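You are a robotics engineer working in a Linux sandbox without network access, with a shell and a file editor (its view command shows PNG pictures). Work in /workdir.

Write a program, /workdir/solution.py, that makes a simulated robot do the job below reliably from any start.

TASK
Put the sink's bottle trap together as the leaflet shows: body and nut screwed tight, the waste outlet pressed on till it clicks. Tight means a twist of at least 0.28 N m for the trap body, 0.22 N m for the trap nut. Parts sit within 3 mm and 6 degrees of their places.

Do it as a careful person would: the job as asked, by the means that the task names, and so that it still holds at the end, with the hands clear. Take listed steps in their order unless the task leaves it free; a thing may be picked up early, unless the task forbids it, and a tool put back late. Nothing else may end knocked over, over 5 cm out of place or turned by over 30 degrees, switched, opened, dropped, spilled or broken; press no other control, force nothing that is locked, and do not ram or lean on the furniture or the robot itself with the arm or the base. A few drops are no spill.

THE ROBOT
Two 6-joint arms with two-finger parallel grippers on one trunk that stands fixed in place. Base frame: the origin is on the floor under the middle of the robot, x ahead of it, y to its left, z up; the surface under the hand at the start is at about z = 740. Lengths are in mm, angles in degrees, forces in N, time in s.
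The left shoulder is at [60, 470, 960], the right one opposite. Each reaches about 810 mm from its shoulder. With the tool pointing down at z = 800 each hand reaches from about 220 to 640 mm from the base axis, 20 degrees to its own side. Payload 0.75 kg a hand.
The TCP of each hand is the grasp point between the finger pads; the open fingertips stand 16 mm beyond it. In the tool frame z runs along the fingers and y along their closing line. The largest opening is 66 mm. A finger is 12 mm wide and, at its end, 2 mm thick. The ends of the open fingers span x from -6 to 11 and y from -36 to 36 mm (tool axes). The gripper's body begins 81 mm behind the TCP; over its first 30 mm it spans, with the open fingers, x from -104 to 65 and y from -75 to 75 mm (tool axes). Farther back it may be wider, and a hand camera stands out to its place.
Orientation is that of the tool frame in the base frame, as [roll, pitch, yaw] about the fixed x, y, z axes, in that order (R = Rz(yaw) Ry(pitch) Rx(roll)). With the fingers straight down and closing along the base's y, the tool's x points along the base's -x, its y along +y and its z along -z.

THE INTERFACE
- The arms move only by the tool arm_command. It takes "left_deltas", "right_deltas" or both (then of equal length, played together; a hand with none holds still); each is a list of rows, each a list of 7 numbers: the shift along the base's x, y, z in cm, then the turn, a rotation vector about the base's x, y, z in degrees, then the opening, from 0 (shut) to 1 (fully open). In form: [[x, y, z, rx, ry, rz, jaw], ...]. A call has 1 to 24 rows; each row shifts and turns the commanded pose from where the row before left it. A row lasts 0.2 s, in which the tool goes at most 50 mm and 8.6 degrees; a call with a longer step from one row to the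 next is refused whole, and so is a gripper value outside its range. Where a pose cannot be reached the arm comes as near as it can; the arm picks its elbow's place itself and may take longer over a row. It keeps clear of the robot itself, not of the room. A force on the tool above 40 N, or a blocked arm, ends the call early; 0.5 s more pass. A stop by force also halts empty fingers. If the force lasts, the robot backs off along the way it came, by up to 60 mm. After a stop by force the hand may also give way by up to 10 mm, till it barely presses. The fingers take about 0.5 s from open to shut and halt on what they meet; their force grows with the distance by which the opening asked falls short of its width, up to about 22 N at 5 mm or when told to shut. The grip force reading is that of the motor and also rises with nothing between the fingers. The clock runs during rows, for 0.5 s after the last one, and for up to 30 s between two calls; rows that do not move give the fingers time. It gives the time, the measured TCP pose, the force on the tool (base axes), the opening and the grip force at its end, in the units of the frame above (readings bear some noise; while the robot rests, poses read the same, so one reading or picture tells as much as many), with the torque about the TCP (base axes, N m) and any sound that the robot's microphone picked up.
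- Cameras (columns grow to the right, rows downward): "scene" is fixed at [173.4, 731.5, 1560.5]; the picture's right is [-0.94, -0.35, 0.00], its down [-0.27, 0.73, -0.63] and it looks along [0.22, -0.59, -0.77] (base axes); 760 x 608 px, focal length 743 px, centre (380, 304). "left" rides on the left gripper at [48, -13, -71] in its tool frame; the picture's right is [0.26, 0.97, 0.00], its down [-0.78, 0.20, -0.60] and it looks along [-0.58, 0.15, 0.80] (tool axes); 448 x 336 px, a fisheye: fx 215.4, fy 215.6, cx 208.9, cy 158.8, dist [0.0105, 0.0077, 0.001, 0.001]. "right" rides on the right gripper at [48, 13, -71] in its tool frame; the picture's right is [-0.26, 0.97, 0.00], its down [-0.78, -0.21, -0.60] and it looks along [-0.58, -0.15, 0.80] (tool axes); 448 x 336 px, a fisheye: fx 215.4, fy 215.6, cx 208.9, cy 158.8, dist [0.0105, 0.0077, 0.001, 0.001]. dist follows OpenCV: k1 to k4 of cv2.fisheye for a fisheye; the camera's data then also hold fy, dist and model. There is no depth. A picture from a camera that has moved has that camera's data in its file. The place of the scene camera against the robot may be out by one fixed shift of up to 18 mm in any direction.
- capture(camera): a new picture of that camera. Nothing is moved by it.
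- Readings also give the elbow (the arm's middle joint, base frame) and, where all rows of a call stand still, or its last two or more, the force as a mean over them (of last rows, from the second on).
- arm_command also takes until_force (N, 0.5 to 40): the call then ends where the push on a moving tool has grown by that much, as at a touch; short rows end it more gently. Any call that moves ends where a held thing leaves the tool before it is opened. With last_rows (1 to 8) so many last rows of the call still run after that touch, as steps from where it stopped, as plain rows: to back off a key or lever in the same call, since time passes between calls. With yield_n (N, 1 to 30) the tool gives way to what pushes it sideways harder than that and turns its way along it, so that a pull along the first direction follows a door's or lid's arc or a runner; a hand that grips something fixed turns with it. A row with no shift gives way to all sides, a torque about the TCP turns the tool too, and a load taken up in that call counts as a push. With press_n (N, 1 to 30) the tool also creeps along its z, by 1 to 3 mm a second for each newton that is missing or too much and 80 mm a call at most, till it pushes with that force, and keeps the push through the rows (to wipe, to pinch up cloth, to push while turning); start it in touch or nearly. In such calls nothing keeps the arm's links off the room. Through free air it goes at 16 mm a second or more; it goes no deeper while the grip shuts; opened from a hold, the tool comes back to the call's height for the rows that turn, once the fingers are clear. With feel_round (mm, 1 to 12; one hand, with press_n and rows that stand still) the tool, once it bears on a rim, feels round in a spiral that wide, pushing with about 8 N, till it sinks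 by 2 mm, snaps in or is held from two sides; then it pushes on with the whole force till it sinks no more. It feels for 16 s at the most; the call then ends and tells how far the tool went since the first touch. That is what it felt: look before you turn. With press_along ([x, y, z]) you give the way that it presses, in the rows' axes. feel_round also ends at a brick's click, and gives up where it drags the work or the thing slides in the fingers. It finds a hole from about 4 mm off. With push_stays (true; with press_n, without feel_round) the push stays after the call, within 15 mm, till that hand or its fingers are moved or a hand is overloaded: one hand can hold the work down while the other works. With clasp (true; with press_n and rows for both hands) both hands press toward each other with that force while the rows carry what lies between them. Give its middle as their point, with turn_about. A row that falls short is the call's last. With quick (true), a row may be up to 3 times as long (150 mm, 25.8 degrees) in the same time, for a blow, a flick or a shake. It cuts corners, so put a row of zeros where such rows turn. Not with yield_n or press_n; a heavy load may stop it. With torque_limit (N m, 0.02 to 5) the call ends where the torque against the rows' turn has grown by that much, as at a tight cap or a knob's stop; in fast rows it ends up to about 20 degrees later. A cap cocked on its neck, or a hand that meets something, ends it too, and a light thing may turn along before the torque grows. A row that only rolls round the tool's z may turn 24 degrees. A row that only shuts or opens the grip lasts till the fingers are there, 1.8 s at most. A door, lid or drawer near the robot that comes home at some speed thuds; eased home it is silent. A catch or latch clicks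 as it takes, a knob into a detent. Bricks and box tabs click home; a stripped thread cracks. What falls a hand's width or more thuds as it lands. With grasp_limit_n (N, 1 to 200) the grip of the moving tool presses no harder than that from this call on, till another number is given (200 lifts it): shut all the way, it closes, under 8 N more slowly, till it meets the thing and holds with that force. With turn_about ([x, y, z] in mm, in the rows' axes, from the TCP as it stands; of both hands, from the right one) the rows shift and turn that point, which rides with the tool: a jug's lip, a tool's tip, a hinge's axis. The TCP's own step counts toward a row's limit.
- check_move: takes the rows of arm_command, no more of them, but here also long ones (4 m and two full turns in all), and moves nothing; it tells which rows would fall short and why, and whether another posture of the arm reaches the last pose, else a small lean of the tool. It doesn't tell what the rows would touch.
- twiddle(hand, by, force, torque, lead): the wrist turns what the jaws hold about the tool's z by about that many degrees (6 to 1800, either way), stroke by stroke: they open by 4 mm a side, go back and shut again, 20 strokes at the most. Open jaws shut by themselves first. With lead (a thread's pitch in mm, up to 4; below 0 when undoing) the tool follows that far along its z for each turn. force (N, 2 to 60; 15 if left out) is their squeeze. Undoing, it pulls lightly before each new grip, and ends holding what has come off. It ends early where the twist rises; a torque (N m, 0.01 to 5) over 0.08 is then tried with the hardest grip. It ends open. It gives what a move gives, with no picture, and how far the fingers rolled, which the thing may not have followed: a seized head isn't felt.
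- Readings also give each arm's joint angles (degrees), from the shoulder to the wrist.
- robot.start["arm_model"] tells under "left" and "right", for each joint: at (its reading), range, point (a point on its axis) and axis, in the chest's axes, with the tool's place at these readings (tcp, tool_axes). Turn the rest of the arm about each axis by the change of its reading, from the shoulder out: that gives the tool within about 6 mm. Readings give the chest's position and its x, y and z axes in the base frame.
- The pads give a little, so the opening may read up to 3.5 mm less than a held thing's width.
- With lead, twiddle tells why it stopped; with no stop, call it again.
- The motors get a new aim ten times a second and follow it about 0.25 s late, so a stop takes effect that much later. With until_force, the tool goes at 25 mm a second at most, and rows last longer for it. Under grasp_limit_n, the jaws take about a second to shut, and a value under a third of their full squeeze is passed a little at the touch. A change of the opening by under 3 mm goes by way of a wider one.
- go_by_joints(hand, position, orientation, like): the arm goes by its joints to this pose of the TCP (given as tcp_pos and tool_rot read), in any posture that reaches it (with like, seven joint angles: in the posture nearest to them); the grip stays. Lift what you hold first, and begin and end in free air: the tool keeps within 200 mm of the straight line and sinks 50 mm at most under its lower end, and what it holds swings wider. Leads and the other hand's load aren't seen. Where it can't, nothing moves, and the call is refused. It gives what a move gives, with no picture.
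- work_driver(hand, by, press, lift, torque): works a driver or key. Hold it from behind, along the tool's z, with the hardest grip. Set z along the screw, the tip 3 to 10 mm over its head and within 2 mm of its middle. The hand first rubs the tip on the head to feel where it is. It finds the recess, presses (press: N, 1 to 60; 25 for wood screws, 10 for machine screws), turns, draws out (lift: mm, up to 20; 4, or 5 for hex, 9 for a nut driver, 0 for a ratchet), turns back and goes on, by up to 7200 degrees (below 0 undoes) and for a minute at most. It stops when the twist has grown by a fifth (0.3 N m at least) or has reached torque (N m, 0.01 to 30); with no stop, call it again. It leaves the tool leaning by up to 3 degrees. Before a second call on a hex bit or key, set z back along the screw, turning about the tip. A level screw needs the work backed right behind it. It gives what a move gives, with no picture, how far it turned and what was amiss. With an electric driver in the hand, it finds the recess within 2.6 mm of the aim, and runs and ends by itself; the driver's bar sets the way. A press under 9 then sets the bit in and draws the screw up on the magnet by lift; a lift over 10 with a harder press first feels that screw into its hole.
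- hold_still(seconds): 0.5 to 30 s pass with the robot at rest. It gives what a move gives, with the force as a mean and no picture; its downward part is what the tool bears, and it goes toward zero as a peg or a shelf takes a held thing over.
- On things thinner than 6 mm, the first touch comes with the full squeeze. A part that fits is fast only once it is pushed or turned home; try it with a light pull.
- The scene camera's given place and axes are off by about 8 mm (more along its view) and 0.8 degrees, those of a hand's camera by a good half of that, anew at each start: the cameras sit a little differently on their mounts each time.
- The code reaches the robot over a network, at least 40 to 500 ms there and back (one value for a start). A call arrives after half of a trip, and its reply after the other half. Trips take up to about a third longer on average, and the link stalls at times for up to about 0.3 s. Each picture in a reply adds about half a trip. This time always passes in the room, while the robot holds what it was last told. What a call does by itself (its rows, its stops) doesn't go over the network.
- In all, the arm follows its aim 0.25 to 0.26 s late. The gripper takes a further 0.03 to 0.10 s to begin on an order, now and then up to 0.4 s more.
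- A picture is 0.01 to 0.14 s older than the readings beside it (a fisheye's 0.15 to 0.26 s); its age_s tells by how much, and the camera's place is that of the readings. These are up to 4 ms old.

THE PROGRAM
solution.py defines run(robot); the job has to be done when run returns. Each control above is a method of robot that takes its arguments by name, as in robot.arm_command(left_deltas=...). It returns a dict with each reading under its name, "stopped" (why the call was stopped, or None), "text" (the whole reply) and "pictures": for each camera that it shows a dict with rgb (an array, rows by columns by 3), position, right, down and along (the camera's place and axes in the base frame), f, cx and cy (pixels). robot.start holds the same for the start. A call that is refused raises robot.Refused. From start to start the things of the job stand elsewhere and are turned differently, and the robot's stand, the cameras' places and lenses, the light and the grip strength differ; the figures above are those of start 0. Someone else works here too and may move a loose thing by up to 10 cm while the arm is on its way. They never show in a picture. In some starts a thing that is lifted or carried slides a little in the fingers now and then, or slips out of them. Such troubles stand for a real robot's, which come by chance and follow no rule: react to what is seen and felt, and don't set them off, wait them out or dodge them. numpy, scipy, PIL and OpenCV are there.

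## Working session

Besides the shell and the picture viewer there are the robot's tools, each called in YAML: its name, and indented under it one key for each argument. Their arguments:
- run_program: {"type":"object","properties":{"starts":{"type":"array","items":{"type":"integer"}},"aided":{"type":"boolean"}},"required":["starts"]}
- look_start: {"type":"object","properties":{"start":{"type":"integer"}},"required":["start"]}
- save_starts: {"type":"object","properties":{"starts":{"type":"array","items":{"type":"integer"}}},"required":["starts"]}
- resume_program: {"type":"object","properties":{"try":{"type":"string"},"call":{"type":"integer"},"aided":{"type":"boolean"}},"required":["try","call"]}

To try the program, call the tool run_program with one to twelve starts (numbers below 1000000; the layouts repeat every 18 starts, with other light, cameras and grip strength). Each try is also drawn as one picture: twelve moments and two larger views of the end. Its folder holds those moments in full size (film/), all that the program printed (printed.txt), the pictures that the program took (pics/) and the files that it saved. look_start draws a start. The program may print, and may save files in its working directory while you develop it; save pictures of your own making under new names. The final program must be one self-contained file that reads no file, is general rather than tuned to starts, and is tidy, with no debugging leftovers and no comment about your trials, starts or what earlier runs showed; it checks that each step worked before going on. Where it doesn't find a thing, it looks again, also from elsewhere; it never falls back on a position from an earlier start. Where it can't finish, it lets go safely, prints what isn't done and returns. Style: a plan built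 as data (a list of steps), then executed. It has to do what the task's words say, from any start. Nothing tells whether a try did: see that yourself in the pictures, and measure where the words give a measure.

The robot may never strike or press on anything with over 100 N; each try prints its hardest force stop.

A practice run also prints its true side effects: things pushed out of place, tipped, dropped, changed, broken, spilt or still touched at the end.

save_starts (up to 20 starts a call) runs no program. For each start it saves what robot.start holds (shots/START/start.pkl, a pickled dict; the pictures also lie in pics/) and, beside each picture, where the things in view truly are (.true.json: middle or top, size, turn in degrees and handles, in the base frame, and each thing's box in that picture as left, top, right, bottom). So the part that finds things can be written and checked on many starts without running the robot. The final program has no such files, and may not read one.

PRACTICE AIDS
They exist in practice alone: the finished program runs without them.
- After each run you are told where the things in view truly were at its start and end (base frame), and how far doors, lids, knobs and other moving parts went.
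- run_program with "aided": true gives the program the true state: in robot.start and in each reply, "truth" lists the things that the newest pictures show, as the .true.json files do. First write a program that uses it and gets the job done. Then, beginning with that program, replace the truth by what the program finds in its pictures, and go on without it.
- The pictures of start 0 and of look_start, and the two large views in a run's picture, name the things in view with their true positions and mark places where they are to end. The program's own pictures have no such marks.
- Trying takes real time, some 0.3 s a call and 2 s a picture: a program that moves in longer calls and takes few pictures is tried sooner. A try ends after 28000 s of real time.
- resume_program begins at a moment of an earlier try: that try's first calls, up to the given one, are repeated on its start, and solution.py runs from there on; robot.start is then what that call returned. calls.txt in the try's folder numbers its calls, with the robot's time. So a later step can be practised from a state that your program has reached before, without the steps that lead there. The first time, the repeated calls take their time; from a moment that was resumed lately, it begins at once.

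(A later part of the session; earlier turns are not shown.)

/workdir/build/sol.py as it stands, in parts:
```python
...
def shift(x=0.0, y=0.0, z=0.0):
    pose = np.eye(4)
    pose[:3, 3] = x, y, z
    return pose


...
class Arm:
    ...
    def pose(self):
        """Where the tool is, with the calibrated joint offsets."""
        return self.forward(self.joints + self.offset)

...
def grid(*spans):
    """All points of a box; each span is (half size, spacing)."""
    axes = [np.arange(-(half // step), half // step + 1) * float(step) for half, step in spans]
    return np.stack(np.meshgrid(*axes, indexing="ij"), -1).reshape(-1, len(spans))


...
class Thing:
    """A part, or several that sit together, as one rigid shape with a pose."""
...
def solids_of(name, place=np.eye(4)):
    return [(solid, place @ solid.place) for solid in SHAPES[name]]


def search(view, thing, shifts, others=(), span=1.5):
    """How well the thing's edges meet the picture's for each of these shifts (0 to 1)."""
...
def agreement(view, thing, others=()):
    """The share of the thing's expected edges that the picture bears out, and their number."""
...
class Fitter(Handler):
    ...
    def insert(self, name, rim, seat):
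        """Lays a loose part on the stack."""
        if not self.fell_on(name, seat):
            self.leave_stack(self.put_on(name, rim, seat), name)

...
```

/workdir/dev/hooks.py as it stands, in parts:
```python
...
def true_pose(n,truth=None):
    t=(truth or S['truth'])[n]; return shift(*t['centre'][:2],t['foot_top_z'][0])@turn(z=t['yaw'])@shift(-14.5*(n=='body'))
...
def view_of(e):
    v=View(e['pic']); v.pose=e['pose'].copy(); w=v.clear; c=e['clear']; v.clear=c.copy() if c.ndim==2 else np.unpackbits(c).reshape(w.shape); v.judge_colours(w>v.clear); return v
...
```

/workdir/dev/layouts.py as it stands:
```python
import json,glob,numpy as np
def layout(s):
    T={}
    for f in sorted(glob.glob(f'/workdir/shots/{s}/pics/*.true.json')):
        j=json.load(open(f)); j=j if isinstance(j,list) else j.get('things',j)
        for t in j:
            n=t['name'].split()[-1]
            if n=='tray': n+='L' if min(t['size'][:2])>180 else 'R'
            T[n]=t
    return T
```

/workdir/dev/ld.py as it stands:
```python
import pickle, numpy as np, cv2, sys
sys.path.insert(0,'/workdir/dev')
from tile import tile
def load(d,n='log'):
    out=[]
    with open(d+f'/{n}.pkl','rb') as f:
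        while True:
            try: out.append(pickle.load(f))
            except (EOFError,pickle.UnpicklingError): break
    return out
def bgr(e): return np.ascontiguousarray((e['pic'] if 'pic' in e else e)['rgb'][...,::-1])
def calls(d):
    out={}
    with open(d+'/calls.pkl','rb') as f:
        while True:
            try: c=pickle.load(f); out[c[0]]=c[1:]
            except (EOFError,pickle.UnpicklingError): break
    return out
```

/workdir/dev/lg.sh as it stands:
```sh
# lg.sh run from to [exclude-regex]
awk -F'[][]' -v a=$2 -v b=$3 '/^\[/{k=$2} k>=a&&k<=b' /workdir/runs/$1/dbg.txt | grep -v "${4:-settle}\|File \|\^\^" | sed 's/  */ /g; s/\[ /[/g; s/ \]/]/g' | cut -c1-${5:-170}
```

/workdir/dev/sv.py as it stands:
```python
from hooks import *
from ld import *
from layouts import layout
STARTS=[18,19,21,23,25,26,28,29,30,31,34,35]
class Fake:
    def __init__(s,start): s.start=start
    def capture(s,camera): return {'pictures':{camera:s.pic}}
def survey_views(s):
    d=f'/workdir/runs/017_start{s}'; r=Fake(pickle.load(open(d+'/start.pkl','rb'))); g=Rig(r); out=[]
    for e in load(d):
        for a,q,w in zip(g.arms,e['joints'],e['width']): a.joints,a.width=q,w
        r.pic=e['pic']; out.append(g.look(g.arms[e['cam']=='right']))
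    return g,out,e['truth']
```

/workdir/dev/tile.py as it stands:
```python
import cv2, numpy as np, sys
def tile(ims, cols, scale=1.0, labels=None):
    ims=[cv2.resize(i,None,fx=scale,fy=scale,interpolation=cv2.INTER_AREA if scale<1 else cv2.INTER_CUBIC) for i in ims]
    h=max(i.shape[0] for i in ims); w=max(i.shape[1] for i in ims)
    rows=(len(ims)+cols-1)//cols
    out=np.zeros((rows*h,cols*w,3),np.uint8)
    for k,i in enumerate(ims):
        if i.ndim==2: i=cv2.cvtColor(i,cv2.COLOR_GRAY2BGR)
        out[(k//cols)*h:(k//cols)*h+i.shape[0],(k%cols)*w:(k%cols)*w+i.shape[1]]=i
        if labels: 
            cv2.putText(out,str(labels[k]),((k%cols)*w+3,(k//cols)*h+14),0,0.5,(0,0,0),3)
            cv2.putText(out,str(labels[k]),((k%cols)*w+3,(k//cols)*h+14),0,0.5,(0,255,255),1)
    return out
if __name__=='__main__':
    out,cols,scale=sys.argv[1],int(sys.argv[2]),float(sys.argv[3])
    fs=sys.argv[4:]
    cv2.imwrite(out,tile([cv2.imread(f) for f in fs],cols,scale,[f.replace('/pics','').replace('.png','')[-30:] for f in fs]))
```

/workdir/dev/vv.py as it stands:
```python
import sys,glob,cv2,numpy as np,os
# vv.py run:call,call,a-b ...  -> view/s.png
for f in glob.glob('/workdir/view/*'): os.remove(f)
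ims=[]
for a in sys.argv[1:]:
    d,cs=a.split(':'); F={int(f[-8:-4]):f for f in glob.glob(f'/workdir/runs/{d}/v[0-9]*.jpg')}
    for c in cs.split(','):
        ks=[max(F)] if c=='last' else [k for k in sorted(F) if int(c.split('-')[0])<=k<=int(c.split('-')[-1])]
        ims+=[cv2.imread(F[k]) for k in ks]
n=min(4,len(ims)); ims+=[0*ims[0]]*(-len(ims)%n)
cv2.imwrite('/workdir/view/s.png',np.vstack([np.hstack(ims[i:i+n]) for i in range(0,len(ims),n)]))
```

```bash
cd /workdir && python3 - <<'EOF' | head -40
import re,glob,numpy as np
for d in sorted(glob.glob('runs/020_*')):
    out=[]; name=''
    for l in open(d+'/dbg.txt'):
        if ' shut ' in l: name=l.split()[2]
        if 'load change' in l:
            v=[np.array(x.split(),float) for x in re.findall(r'\[([^\]]*)\]',l)[1:3]]
            if np.abs(v[0]).max()>3.5 or np.abs(v[1]).max()>2: out.append(f"{l.split()[0]}{name} r{v[0][1]:.0f} x{v[1][0]:.0f} z{v[1][2]:.1f} q{l.split('q ')[1][:4]}")
    print(d[-3:],'; '.join(out))
EOF
X="settle\|press \|travel\|sight \|load ch"; echo "#111"; sh dev/lg.sh 020_start111 175 420 "$X\|stack moved\|gripped" 150 | head -40
```

```text
109 [242]pipe r0 x0 z-2.4 q0.81
110 
111 [90]seal r-0 x-0 z-0.4 q0.92; [133]body r-0 x-0 z4.8 q0.80
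112 [80]seal r-0 x-2 z-2.6 q0.84
114 [77]cup r1 x1 z4.0 q0.76; [559]sieve r0 x5 z4.0 q0.83
116 [102]seal r1 x-0 z-1.7 q0.93; [132]seal r0 x-4 z-4.0 q0.85; [704]sieve r-1 x3 z-5.7 q0.87
117 
118 [615]sieve r-0 x3 z-6.5 q0.81
120 [297]washer r-0 x-3 z-3.9 q0.86; [574]sieve r-2 x-1 z3.9 q0.63
121 
123 [58]cup r0 x0 z3.3 q0.80
124 [244]pipe r-1 x-2 z-1.6 q0.77; [554]sieve r-0 x-2 z0.4 q0.81
#111
[185] hover [1.1 1.3 71.4]
[186] entered [1.7 1.8 62.8] rim 66 F [-0.8 -1.6 4.9]
[187] seated [1.7 1.9 62.7] F [-0.7 -1.4 5.6] body [407. -58.] z808 yaw30 t2 | cup [393. -68.] z743 yaw-130 t2
[190] stroke drop 2.4 F [2.1 3.1 13.6] Mz 0.06 w 38.5 body [387. -71.] z807 yaw-131 t1 | cup [396. -60.] z744 yaw-141 t1
[208] stroke drop 4.9 F [3.6 4.4 12.4] Mz 0.06 w 38.4 body [402. -66.] z805 yaw-89 t0 | cup [401. -52.] z744 yaw-154 t0
[227] stroke drop 4.6 F [3.4 5.5 11.8] Mz -0.01 w 38.4 body [415. -56.] z802 yaw-45 t0 | cup [404. -46.] z744 yaw-163 t0
[243] stroke drop 4.2 F [2.9 4.5 11.8] Mz 0.06 w 38.6 body [419. -42.] z800 yaw1 t0 | cup [404. -43.] z744 yaw-169 t0
[255] stroke drop 4.0 F [2.4 3.9 14.1] Mz 0.09 w 38.7 body [410. -26.] z800 yaw48 t0 | cup [400. -37.] z744 yaw-109 t0
[273] stroke drop 2.0 F [3.6 5. 12.3] Mz 0.09 w 38.7 body [401. -20.] z800 yaw94 t0 | cup [402. -35.] z744 yaw-64 t0
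[292] stroke drop 3.0 F [1.6 2.3 11.6] Mz 0.17 w 38.5 body [384. -19.] z800 yaw142 t0 | cup [395. -27.] z744 yaw-15 t0
[311] stroke drop 2.2 F [3.4 5. 13.6] Mz 0.17 w 38.6 body [380. -23.] z800 yaw-174 t0 | cup [394. -22.] z744 yaw29 t0
[330] stroke drop 7.8 F [-0.5 0.7 9.6] Mz 0.09 w 38.5 body [383. -33.] z800 yaw-125 t0 | cup [390. -21.] z744 yaw78 t0
[334] TROUBLE the body doesn't run down its thread
[364] stroke drop 1.1 F [0.2 2. 16.5] Mz 0.16 w 38.9 body [386. -34.] z800 yaw-82 t1 | cup [383. -20.] z744 yaw121 t1
[367] === 4 tighten the body t=659 cpu=34
[373] lift 26 spout err [0.9 0.6 1.6] tilt [-0.3 -0.3] yaw 0
[401] holder 56.4 [2.4 -2.9 -0.6]
[402] twist Mz 0.37 fr 0.03 lag -0.08 holder -0.3 53.9 56.4
[403] twist Mz 0.47 fr 0.03 lag 0.10 holder -0.44 53.9 56.4
[405] twisted 0.44 body [396. -31.] z833 yaw-47 t0 | body [396. -31.] z833 yaw-47 t0 | cup [386. -20.] z777 yaw158 t0
[417] TROUBLE the stack is not where it was
```

```bash
cd /workdir
X="settle\|press "; echo "#120"; sh dev/lg.sh 020_start120 511 521 "$X" 170 | head -12;  echo "#116"; sh dev/lg.sh 020_start116 704 737 "$X\|travel" 170 | head -22; echo "#117"; sh dev/lg.sh 020_start117 555 600 "$X\|travel" 150 | head -10; echo "#109"; sh dev/lg.sh 020_start109 30 280 "$X\|travel" 150 | grep "washer\|site"
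```

```text
#120
[511] REPLY arm_command {'heard': 'snap'}
[512] seated [0.2 -1.1 179.8] F [-3. -3.5 6.] outlet [379. -143.] z924 yaw104 t0 | cup [379. -142.] z744 yaw-80 t0
[513] pressed 8 True [-3.2 -3.3 6.8] outlet [379. -143.] z924 yaw104 t0 | pipe [379. -143.] z840 yaw-173 t0 | cup [379. -142.] z744 yaw-80 t0
[518] stack moved [1.1 0.1 -0.1] err [2.8 -2. 2.9] tilt [-0. -0.1] q 0.78/392
[518] sits outlet 0.78/301 outlet [379. -143.] z924 yaw104 t0 | cup [379. -142.] z744 yaw-80 t0
[518] === 10 put the sieve in t=925 cpu=45
[519] grasp sieve right cost 6.7 tilt 31 heading -66 goal 45 spot None sieve [425. -79.] z744 yaw-180 t0
[519] travel right [426.2 -76.1 820.5] level 1061 spare -24 ends 17 10
[520] REPLY arm_command {'stopped': 'stopped in row 22 (right hand): the force on the tool passed its limit at 44 N (the readings are from after the stop); the commanded 
[520] TROUBLE the right arm stopped short: stopped in row 22 (right hand): the force on the tool passed its limit at 44 N (the readings are from after the stop); the comm
[521] REPLY arm_command {'heard': 'thud', 'stops so far': '1, the hardest at 44 N'}
#116
[704] load change [0. -0.6 -0.2] [2.7 0.3 -5.7] q 0.87 107 w 12.7
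[704] stack moved [3.1 -2.2 -7.5] err [5.6 -3.5 -5.7] tilt [-0.2 -0.1] q 0.61/186 rel [2.4 9.8 260.1] [6. 8. 253.]
[706] load change [-0.1 0.3 0.1] [0.1 0.1 -0.3] q 0.76 80 w 12.7
[706] stack moved [0.8 0.9 0.1] err [5.6 -4.1 -5.6] tilt [-0.6 0.1] q 0.57/185 0.55/190 rel [-1.4 -2.2 234.] [4. -3. 227.]
[711] load change [-0.2 0.5 0.] [-0.1 0. -0.2] q 0.76 74 w 12.7
[711] stack moved [0.4 0.7 -0.6] err [5.2 -4.8 -6.2] tilt [-1. 0.3] q 0.59/178 0.59/191 0.63/198 rel [-0. -1.1 227.7] [6. -1. 220.]
[719] hover [-1. -0.1 226.7]
[720] entered [0.5 1.7 217.] rim 222 F [-1.6 -2.2 -1.1]
[721] down [-0.6 0.6 208.2] F [0.3 0.4 4.4]
[722] seated [-1.1 0.9 206.6] F [-2.7 -2.1 12.] sieve [380. -143.] z940 yaw-40 t1 | cup [376. -144.] z740 yaw172 t1
[725] seated [-0.3 1.4 201.4] F [-2.8 -2.2 12.1] sieve [380. -143.] z939 yaw-40 t1 | cup [377. -144.] z740 yaw172 t1
[730] stack moved [0.3 -3.6 -0.] err [4.6 -4. -6.2] tilt [0.1 0.2] q 0.42/313
[730] sits sieve 0.32/73 sieve [376. -148.] z969 yaw-39 t2 | cup [376. -145.] z740 yaw173 t0
[730] TROUBLE the sieve is not seen at its seat
[737] stack moved [-6.6 13.1 5.8] err [47. 175.6 -0.4] tilt [-0. 0.] q 0.21/348
[737] TROUBLE the stack is not where it was
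#117
[556] grasp sieve right cost 3.8 tilt 31 heading 87 goal 58 spot None sieve [423. -184.] z740 yaw-168 t0
[558] sight sieve moved [3.4 3.6 -3.2] err [-0.3 4.9 -3.2] tilt [0.4 0.2] q 0.62 155
[561] sight sieve moved [-0. 0.7 0.9] err [-0.3 5.7 -2.3] tilt [0.5 0.3] q 0.52 186
[570] find sieve 0.62 [420.4 -182.1 740.] err [-2.6 1.9 0.]
[579] find sieve 0.61 [421.5 -181.4 740.] err [-1.5 2.6 0.]
[580] grasp sieve right cost 3.9 tilt 31 heading 87 goal 58 spot None sieve [423. -184.] z740 yaw-168 t0
[582] sight sieve moved [0.8 1.1 -2.4] err [-0.7 3.6 -2.4] tilt [0. -0.1] q 0.61 159
[585] sight sieve moved [1. 2.6 -0.4] err [0.3 6.4 -2.8] tilt [0.7 -0.2] q 0.52 182
[594] find sieve 0.62 [420.8 -182.1 740.] err [-2.2 1.9 0.]
#109
[38] find washer 0.76 [311.9 151.5 740.] err [-134.1 1.5 0.]
[57] site [410. 190. 740.] cost 4.9 6.6 reach [448.3 747.3]
[183] place washer [59. 0. 63.] err [-139.1 16.5 0.]
[263] === 6 slide the washer down the pipe t=428 cpu=33
[264] grasp washer left cost 0.2 tilt 0 heading -36 goal -38 spot None washer [451. 135.] z740 yaw113 t0
[266] sight washer moved [13.3 3.5 -3.] err [-125.8 20. -3.] tilt [-0.1 0.1] q 0.26 165
[275] find washer 0.66 [449.6 133.4 740.] err [-1.4 -1.6 0.]
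[275] TROUBLE no hand can get at the washer
[280] TROUBLE no hand can get at the washer
```

```bash
cd /workdir && python3 dev/vv.py 020_start116:695-704,711,730 020_start117:558,561 020_start124:565-570 020_start109:266; sh dev/lg.sh 020_start109 30 58 "settle\|travel" 100 | grep "find\|offs" | head -14; sh dev/lg.sh 020_start116 686 703 "settle\|travel\|press" 130 | head; sh dev/lg.sh 020_start116 730 737 "settle\|press" 130 | grep travel
```

```text
[38] offsets [(array([0.1, -0.2, 0.4, 0.1, -1.1, -3.3]), 26), (array([0.9, -0.1, 0.2, -2.8, -0.4, -2
[38] find seal 0.93 [418.8 396.3 740.] err [1.8 -0.7 -12.]
[38] find nut 0.85 [405.1 -156.8 740.] err [0.1 0.2 0.]
[38] find cup 0.82 [533.8 182.7 740.] err [0.8 -1.3 0.]
[38] find pipe 0.87 [381.6 -8.3 740.] err [0.6 -1.3 -4.]
[38] find body 0.73 [519. 395.3 740.] err [1.7 -0.8 -4.]
[38] find washer 0.76 [311.9 151.5 740.] err [-134.1 1.5 0.]
[38] find outlet 0.76 [537.8 -179.7 740.] err [-0.2 -1.7 0.]
[38] find sieve 0.49 [585.1 400.9 740.] err [272.1 249.9 0.]
[47] find sieve 0.45 [523.7 433.5 740.] err [210.7 282.5 0.]
[57] find sieve 0.56 [624.3 300.9 740.] err [311.3 149.9 0.]
[690] stack moved [0.9 1.3 -1.4] err [5.3 -4.8 1.8] tilt [-1.1 -0.8] q 0.70/372
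[690] sits outlet 0.67/293 outlet [375. -144.] z920 yaw6 t0 | cup [375. -145.] z740 yaw172 t0
[690] === 10 put the sieve in t=1122 cpu=52
[691] grasp sieve right cost 0.0 tilt 0 heading 57 goal 46 spot None sieve [352. -10.] z744 yaw-30 t0
[693] sight sieve moved [3.9 0.3 -3.4] err [4.6 -0.9 -3.4] tilt [-0.1 -0.2] q 0.71 140
[696] sight sieve moved [-0.1 1.4 0.4] err [4.6 0.3 -3.1] tilt [-0.5 -0.6] q 0.69 163
[701] shut sieve 12.7 miss [-0.4 -0.1 0.3] F [0. 0.1 -0.7]
[734] travel right [300. -380. 1000.] level 1000 spare 6 ends 31 60
[735] travel right [381.9 -150. 1000.3] level 1000 spare 2 ends 60 29
```

View /workdir/view/s.png

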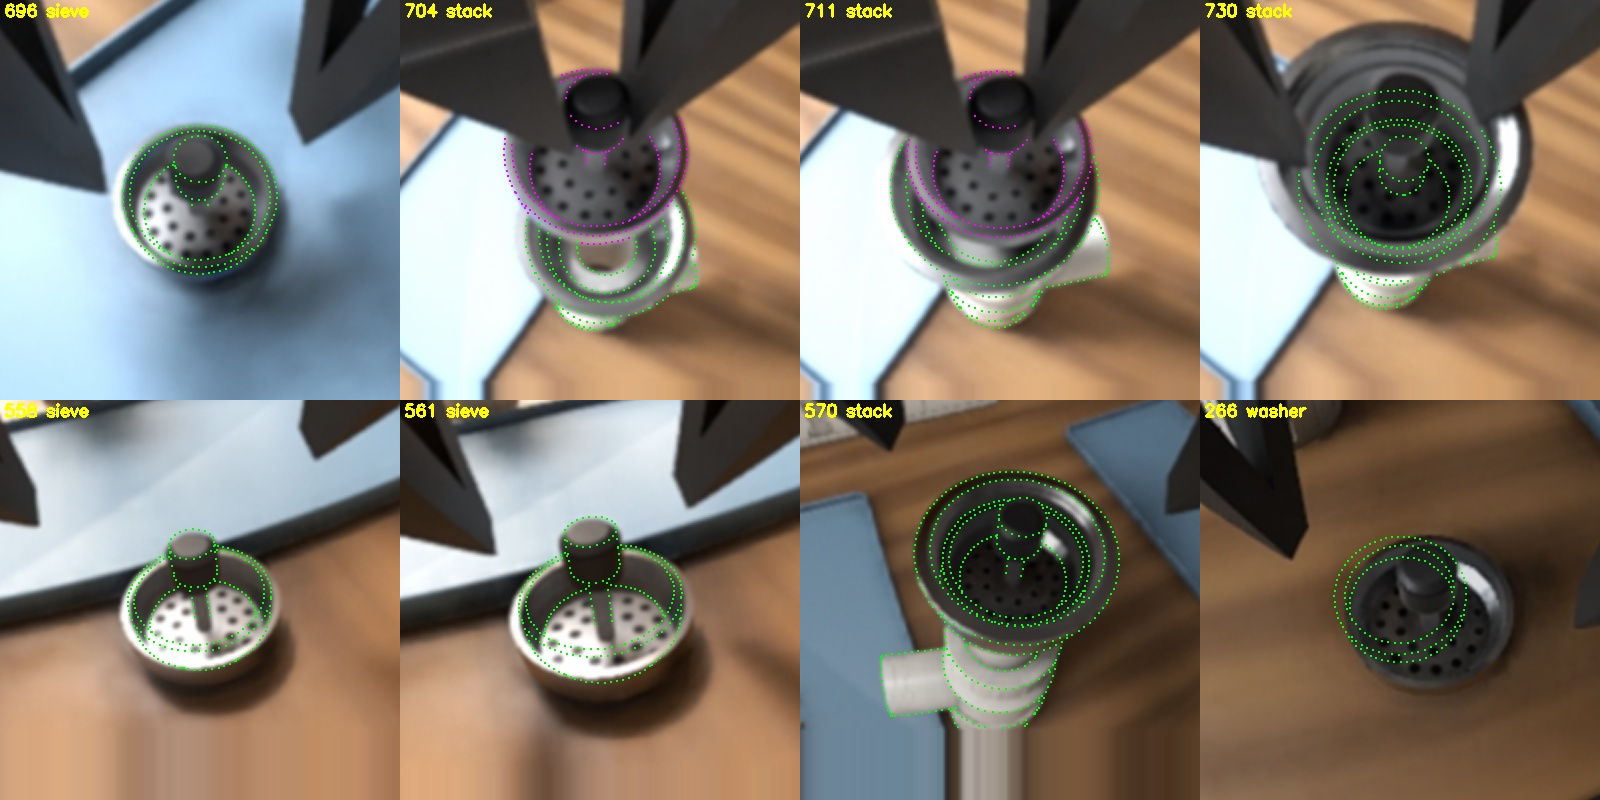

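```bash
cd /workdir
python3 - <<'EOF' | head -50
import sys,re,glob; sys.path.insert(0,'/workdir/dev')
from ld import *
for s,n,ks in((112,'body',range(104,110)),(123,'seal',range(77,81)),(111,'body',range(150,154))):
    C=calls(f'/workdir/runs/020_start{s}'); h='right' if s==111 else 'left'
    for k in ks:
        r=C[k][2]; t=[t for t in r.get('truth',[]) if n in t['name']]
        if t and 'time_s' in r: print(s,k,r['time_s'],r[h+'_tcp_pos'],r[h+'_gripper_width'],t[0]['centre'],t[0]['tilt'],t[0]['yaw'])
print('z err of sightings per arm')
for d in sorted(glob.glob('runs/020_*')):
    out={'left':[],'right':[]}; arm=None
    for l in open(d+'/dbg.txt'):
        w=l.split()
        if 'travel' in l: arm=w[2]
        if len(w)>2 and w[1]=='sight' and 'err' in l and w[2] not in('sieve','outlet'):
            e=np.array(re.search(r'err \[([^\]]*)',l)[1].split(),float)
            if np.abs(e).max()<12 and (not out[arm] or out[arm][-1][0]!=w[2][:2]): out[arm].append((w[2][:2],e))
    print(d[-3:],' | '.join(a[0]+' '+' '.join(f'{n}({e[0]:.0f},{e[1]:.0f},{e[2]:.1f})' for n,e in v[:5]) for a,v in out.items()))
EOF
```

```text
112 104 178.5 [388.0, 324.8, 847.1] 38.1 [381.0, 311.0, 801.0] 0 -115.0
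112 105 180.8 [408.6, 289.6, 952.4] 0.0 [413.0, 535.0, 765.0] 93 27.0
112 106 182.0 [407.8, 290.3, 952.2] 0.0 [413.0, 535.0, 765.0] 93 27.0
112 107 183.0 [407.8, 290.3, 952.3] 0.0 [413.0, 535.0, 765.0] 93 27.0
112 108 184.2 [409.7, 290.0, 957.2] 0.0 [413.0, 535.0, 765.0] 93 27.0
112 109 185.6 [410.2, 290.5, 957.7] 66.0 [413.0, 535.0, 765.0] 93 27.0
123 77 147.0 [304.4, 254.3, 782.8] 57.9 [305.0, 261.0, 770.0] 1 -80.0
123 78 152.8 [438.1, 97.0, 839.4] 0.1 [349.0, 94.0, 742.0] 0 -71.0
123 79 154.1 [438.1, 97.0, 839.4] 0.1 [349.0, 94.0, 742.0] 0 -71.0
123 80 155.1 [438.1, 97.0, 839.4] 0.1 [349.0, 94.0, 742.0] 0 -71.0
111 150 271.7 [294.4, -3.5, 828.1] 38.9 [302.0, 7.0, 783.0] 0 47.0
111 151 273.4 [294.3, -6.6, 840.5] 29.0 [290.0, -10.0, 782.0] 0 42.0
111 152 274.4 [295.2, -5.2, 841.2] 0.3 [290.0, -10.0, 782.0] 0 42.0
111 153 275.8 [295.2, -5.3, 841.0] 0.3 [290.0, -10.0, 782.0] 0 42.0
z err of sightings per arm
109 l cu(1,-2,0.8) se(1,0,0.7) bo(1,-1,0.3) pi(0,-1,0.9) | r 
110 l cu(1,-0,2.0) se(0,-0,1.4) bo(-0,-1,1.5) wa(1,-1,0.6) | r pi(-4,-2,0.8)
111 l cu(-0,1,4.4) se(0,3,1.7) bo(-1,2,4.3) | r bo(-0,-2,2.8)
112 l cu(1,-0,2.1) se(-0,1,0.9) bo(0,0,0.6) | r 
114 l se(6,1,1.8) bo(3,-1,2.1) pi(4,1,2.1) | r cu(4,-1,1.9) bo(4,-3,1.2) wa(6,-4,-2.6) nu(4,1,1.5)
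116 l cu(6,0,2.6) se(5,-1,1.7) bo(6,-0,1.5) pi(6,-0,1.5) | r cu(5,-2,1.4) se(2,-0,1.7) bo(6,-2,2.4) pi(4,-4,1.1) wa(1,1,-0.7)
117 l cu(-3,3,1.1) se(-1,4,0.3) bo(-2,3,-0.2) wa(-2,4,1.6) | r pi(-2,0,5.0) nu(-3,-3,4.4)
118 l se(2,-1,1.6) bo(1,0,-0.2) wa(3,-1,3.3) | r cu(0,0,2.3) se(0,-3,1.8) bo(0,-3,0.2) pi(2,-1,1.0) wa(2,-2,1.7)
120 l se(7,-0,2.7) bo(5,-1,2.8) | r cu(3,-1,2.4) bo(4,-1,1.1) pi(3,-2,2.3) wa(3,-0,2.4) nu(4,0,1.8)
121 l cu(-2,4,0.9) se(-2,3,1.0) bo(-1,4,1.3) wa(-2,3,0.5) nu(-2,6,0.8) | r pi(-4,-2,2.7)
123 l cu(0,2,0.9) se(-2,1,1.7) bo(-2,2,1.1) wa(0,-1,0.1) | r pi(-2,-2,-0.8)
124 l cu(2,0,1.9) se(1,-1,2.5) bo(0,-0,-0.1) pi(3,-2,2.9) wa(2,-1,3.1) | r nu(-2,-2,2.9)
```

```bash
cd /workdir && cat > dev/ds.py <<'EOF'
from sv import *
import glob,re
def events(run='020'):
    """(dir, log entry, dbg words/line) for each logged sighting"""
    for d in sorted(glob.glob(f'/workdir/runs/{run}_start*')):
        L={e['call']:e for e in load(d)}; step=0
        for l in open(d+'/dbg.txt'):
            w=l.split()
            if len(w)>2 and w[1]=='===' and w[2]!='END': step=int(w[2])
            if len(w)>2 and w[1] in('sight','stack') and 'err' in l and 'moved' in l:
                k=int(w[0][1:-1]); yield dict(L[k],d=d[-3:],kind=w[1],name=w[2],step=step,err=np.array(re.search(r'err \[([^\]]*)',l)[1].split(),float),q=float(re.findall(r'(\d\.\d\d)[/ ]\d',l)[-1]),line=l)
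if __name__=='__main__':
    E=list(events()); print(len(E))
    pickle.dump([e for e in E if e['kind']=='sight'],open('/tmp/sight.pkl','wb')); pickle.dump([e for e in E if e['kind']=='stack' and e['step']>=9],open('/tmp/stack.pkl','wb'))
EOF
cd dev && python3 ds.py && cat > t10.py <<'EOF'
from sv import *
E=pickle.load(open('/tmp/sight.pkl','rb')); np.set_printoptions(precision=0); cnt={}
for name in sys.argv[1:]:
  print(name,'z=-6..8')
  for e in E:
    if e['name']!=name or np.abs(e['err']).max()>12: continue
    cnt[name,e['d']]=cnt.get((name,e['d']),0)+1
    if cnt[name,e['d']]>2: continue
    v=view_of(e); T=true_pose(name,e['truth']); A=[];Sx=[]
    for z in range(-6,9,2):
        th=Thing(solids_of(name),shift(z=z)@T); sh=grid((10,.7),(10,.7),(0,1)); s=search(v,th,sh); th.pose=shift(*sh[s.argmax()])@th.pose
        fit([v],[th],[(th,th.pose@shift(z=16),[.5,.5,6,5,5,.01])],reaches=(2,1.4,1)); A.append(agreement(v,th)[0]); Sx.append(s.max())
    print(e['d'],e['cam'][0],'was %+.0f'%e['err'][2],'agree',(np.array(A)*100).astype(int),'%+d'%(2*np.argmax(A)-6),'search',(np.array(Sx)*100).astype(int),'%+d'%(2*np.argmax(Sx)-6))
EOF
python3 t10.py sieve | head -30
```

```text
773
sieve z=-6..8
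114 r was -3 agree [64 67 70 66 67 83 71 66] +4 search [51 50 51 51 49 49 47 47] +0
114 r was -2 agree [59 63 65 60 72 74 61 61] +4 search [47 50 51 49 48 48 47 47] -2
116 r was -3 agree [65 71 68 59 50 72 64 58] +4 search [59 60 60 60 59 57 57 56] -2
116 r was -3 agree [58 66 67 57 54 75 61 58] +4 search [55 56 57 56 55 53 53 51] -2
117 r was -3 agree [61 61 58 54 46 75 63 51] +4 search [64 67 66 64 60 59 55 53] -4
117 r was -2 agree [52 49 49 46 48 71 53 44] +4 search [58 59 61 60 54 56 54 47] -2
118 r was -3 agree [67 72 70 63 73 81 70 57] +4 search [58 60 60 58 57 57 55 50] -2
118 r was -3 agree [56 62 64 60 73 81 62 57] +4 search [51 53 52 54 53 55 52 46] +4
120 r was -1 agree [41 44 48 51 54 52 49 54] +2 search [43 45 44 43 44 43 41 39] -4
120 r was +9 agree [46 48 42 52 53 51 50 60] +8 search [39 40 41 43 46 44 48 50] +8
121 l was +2 agree [60 65 62 74 83 73 58 52] +2 search [43 42 43 43 44 43 40 36] +2
121 l was +2 agree [62 59 54 70 76 64 45 48] +2 search [41 42 40 42 43 42 39 36] +2
124 l was -4 agree [49 50 46 44 49 58 54 47] +4 search [35 35 34 33 33 36 35 34] +4
124 l was +4 agree [49 49 45 39 49 57 52 46] +4 search [33 33 32 31 32 34 33 31] +4
```

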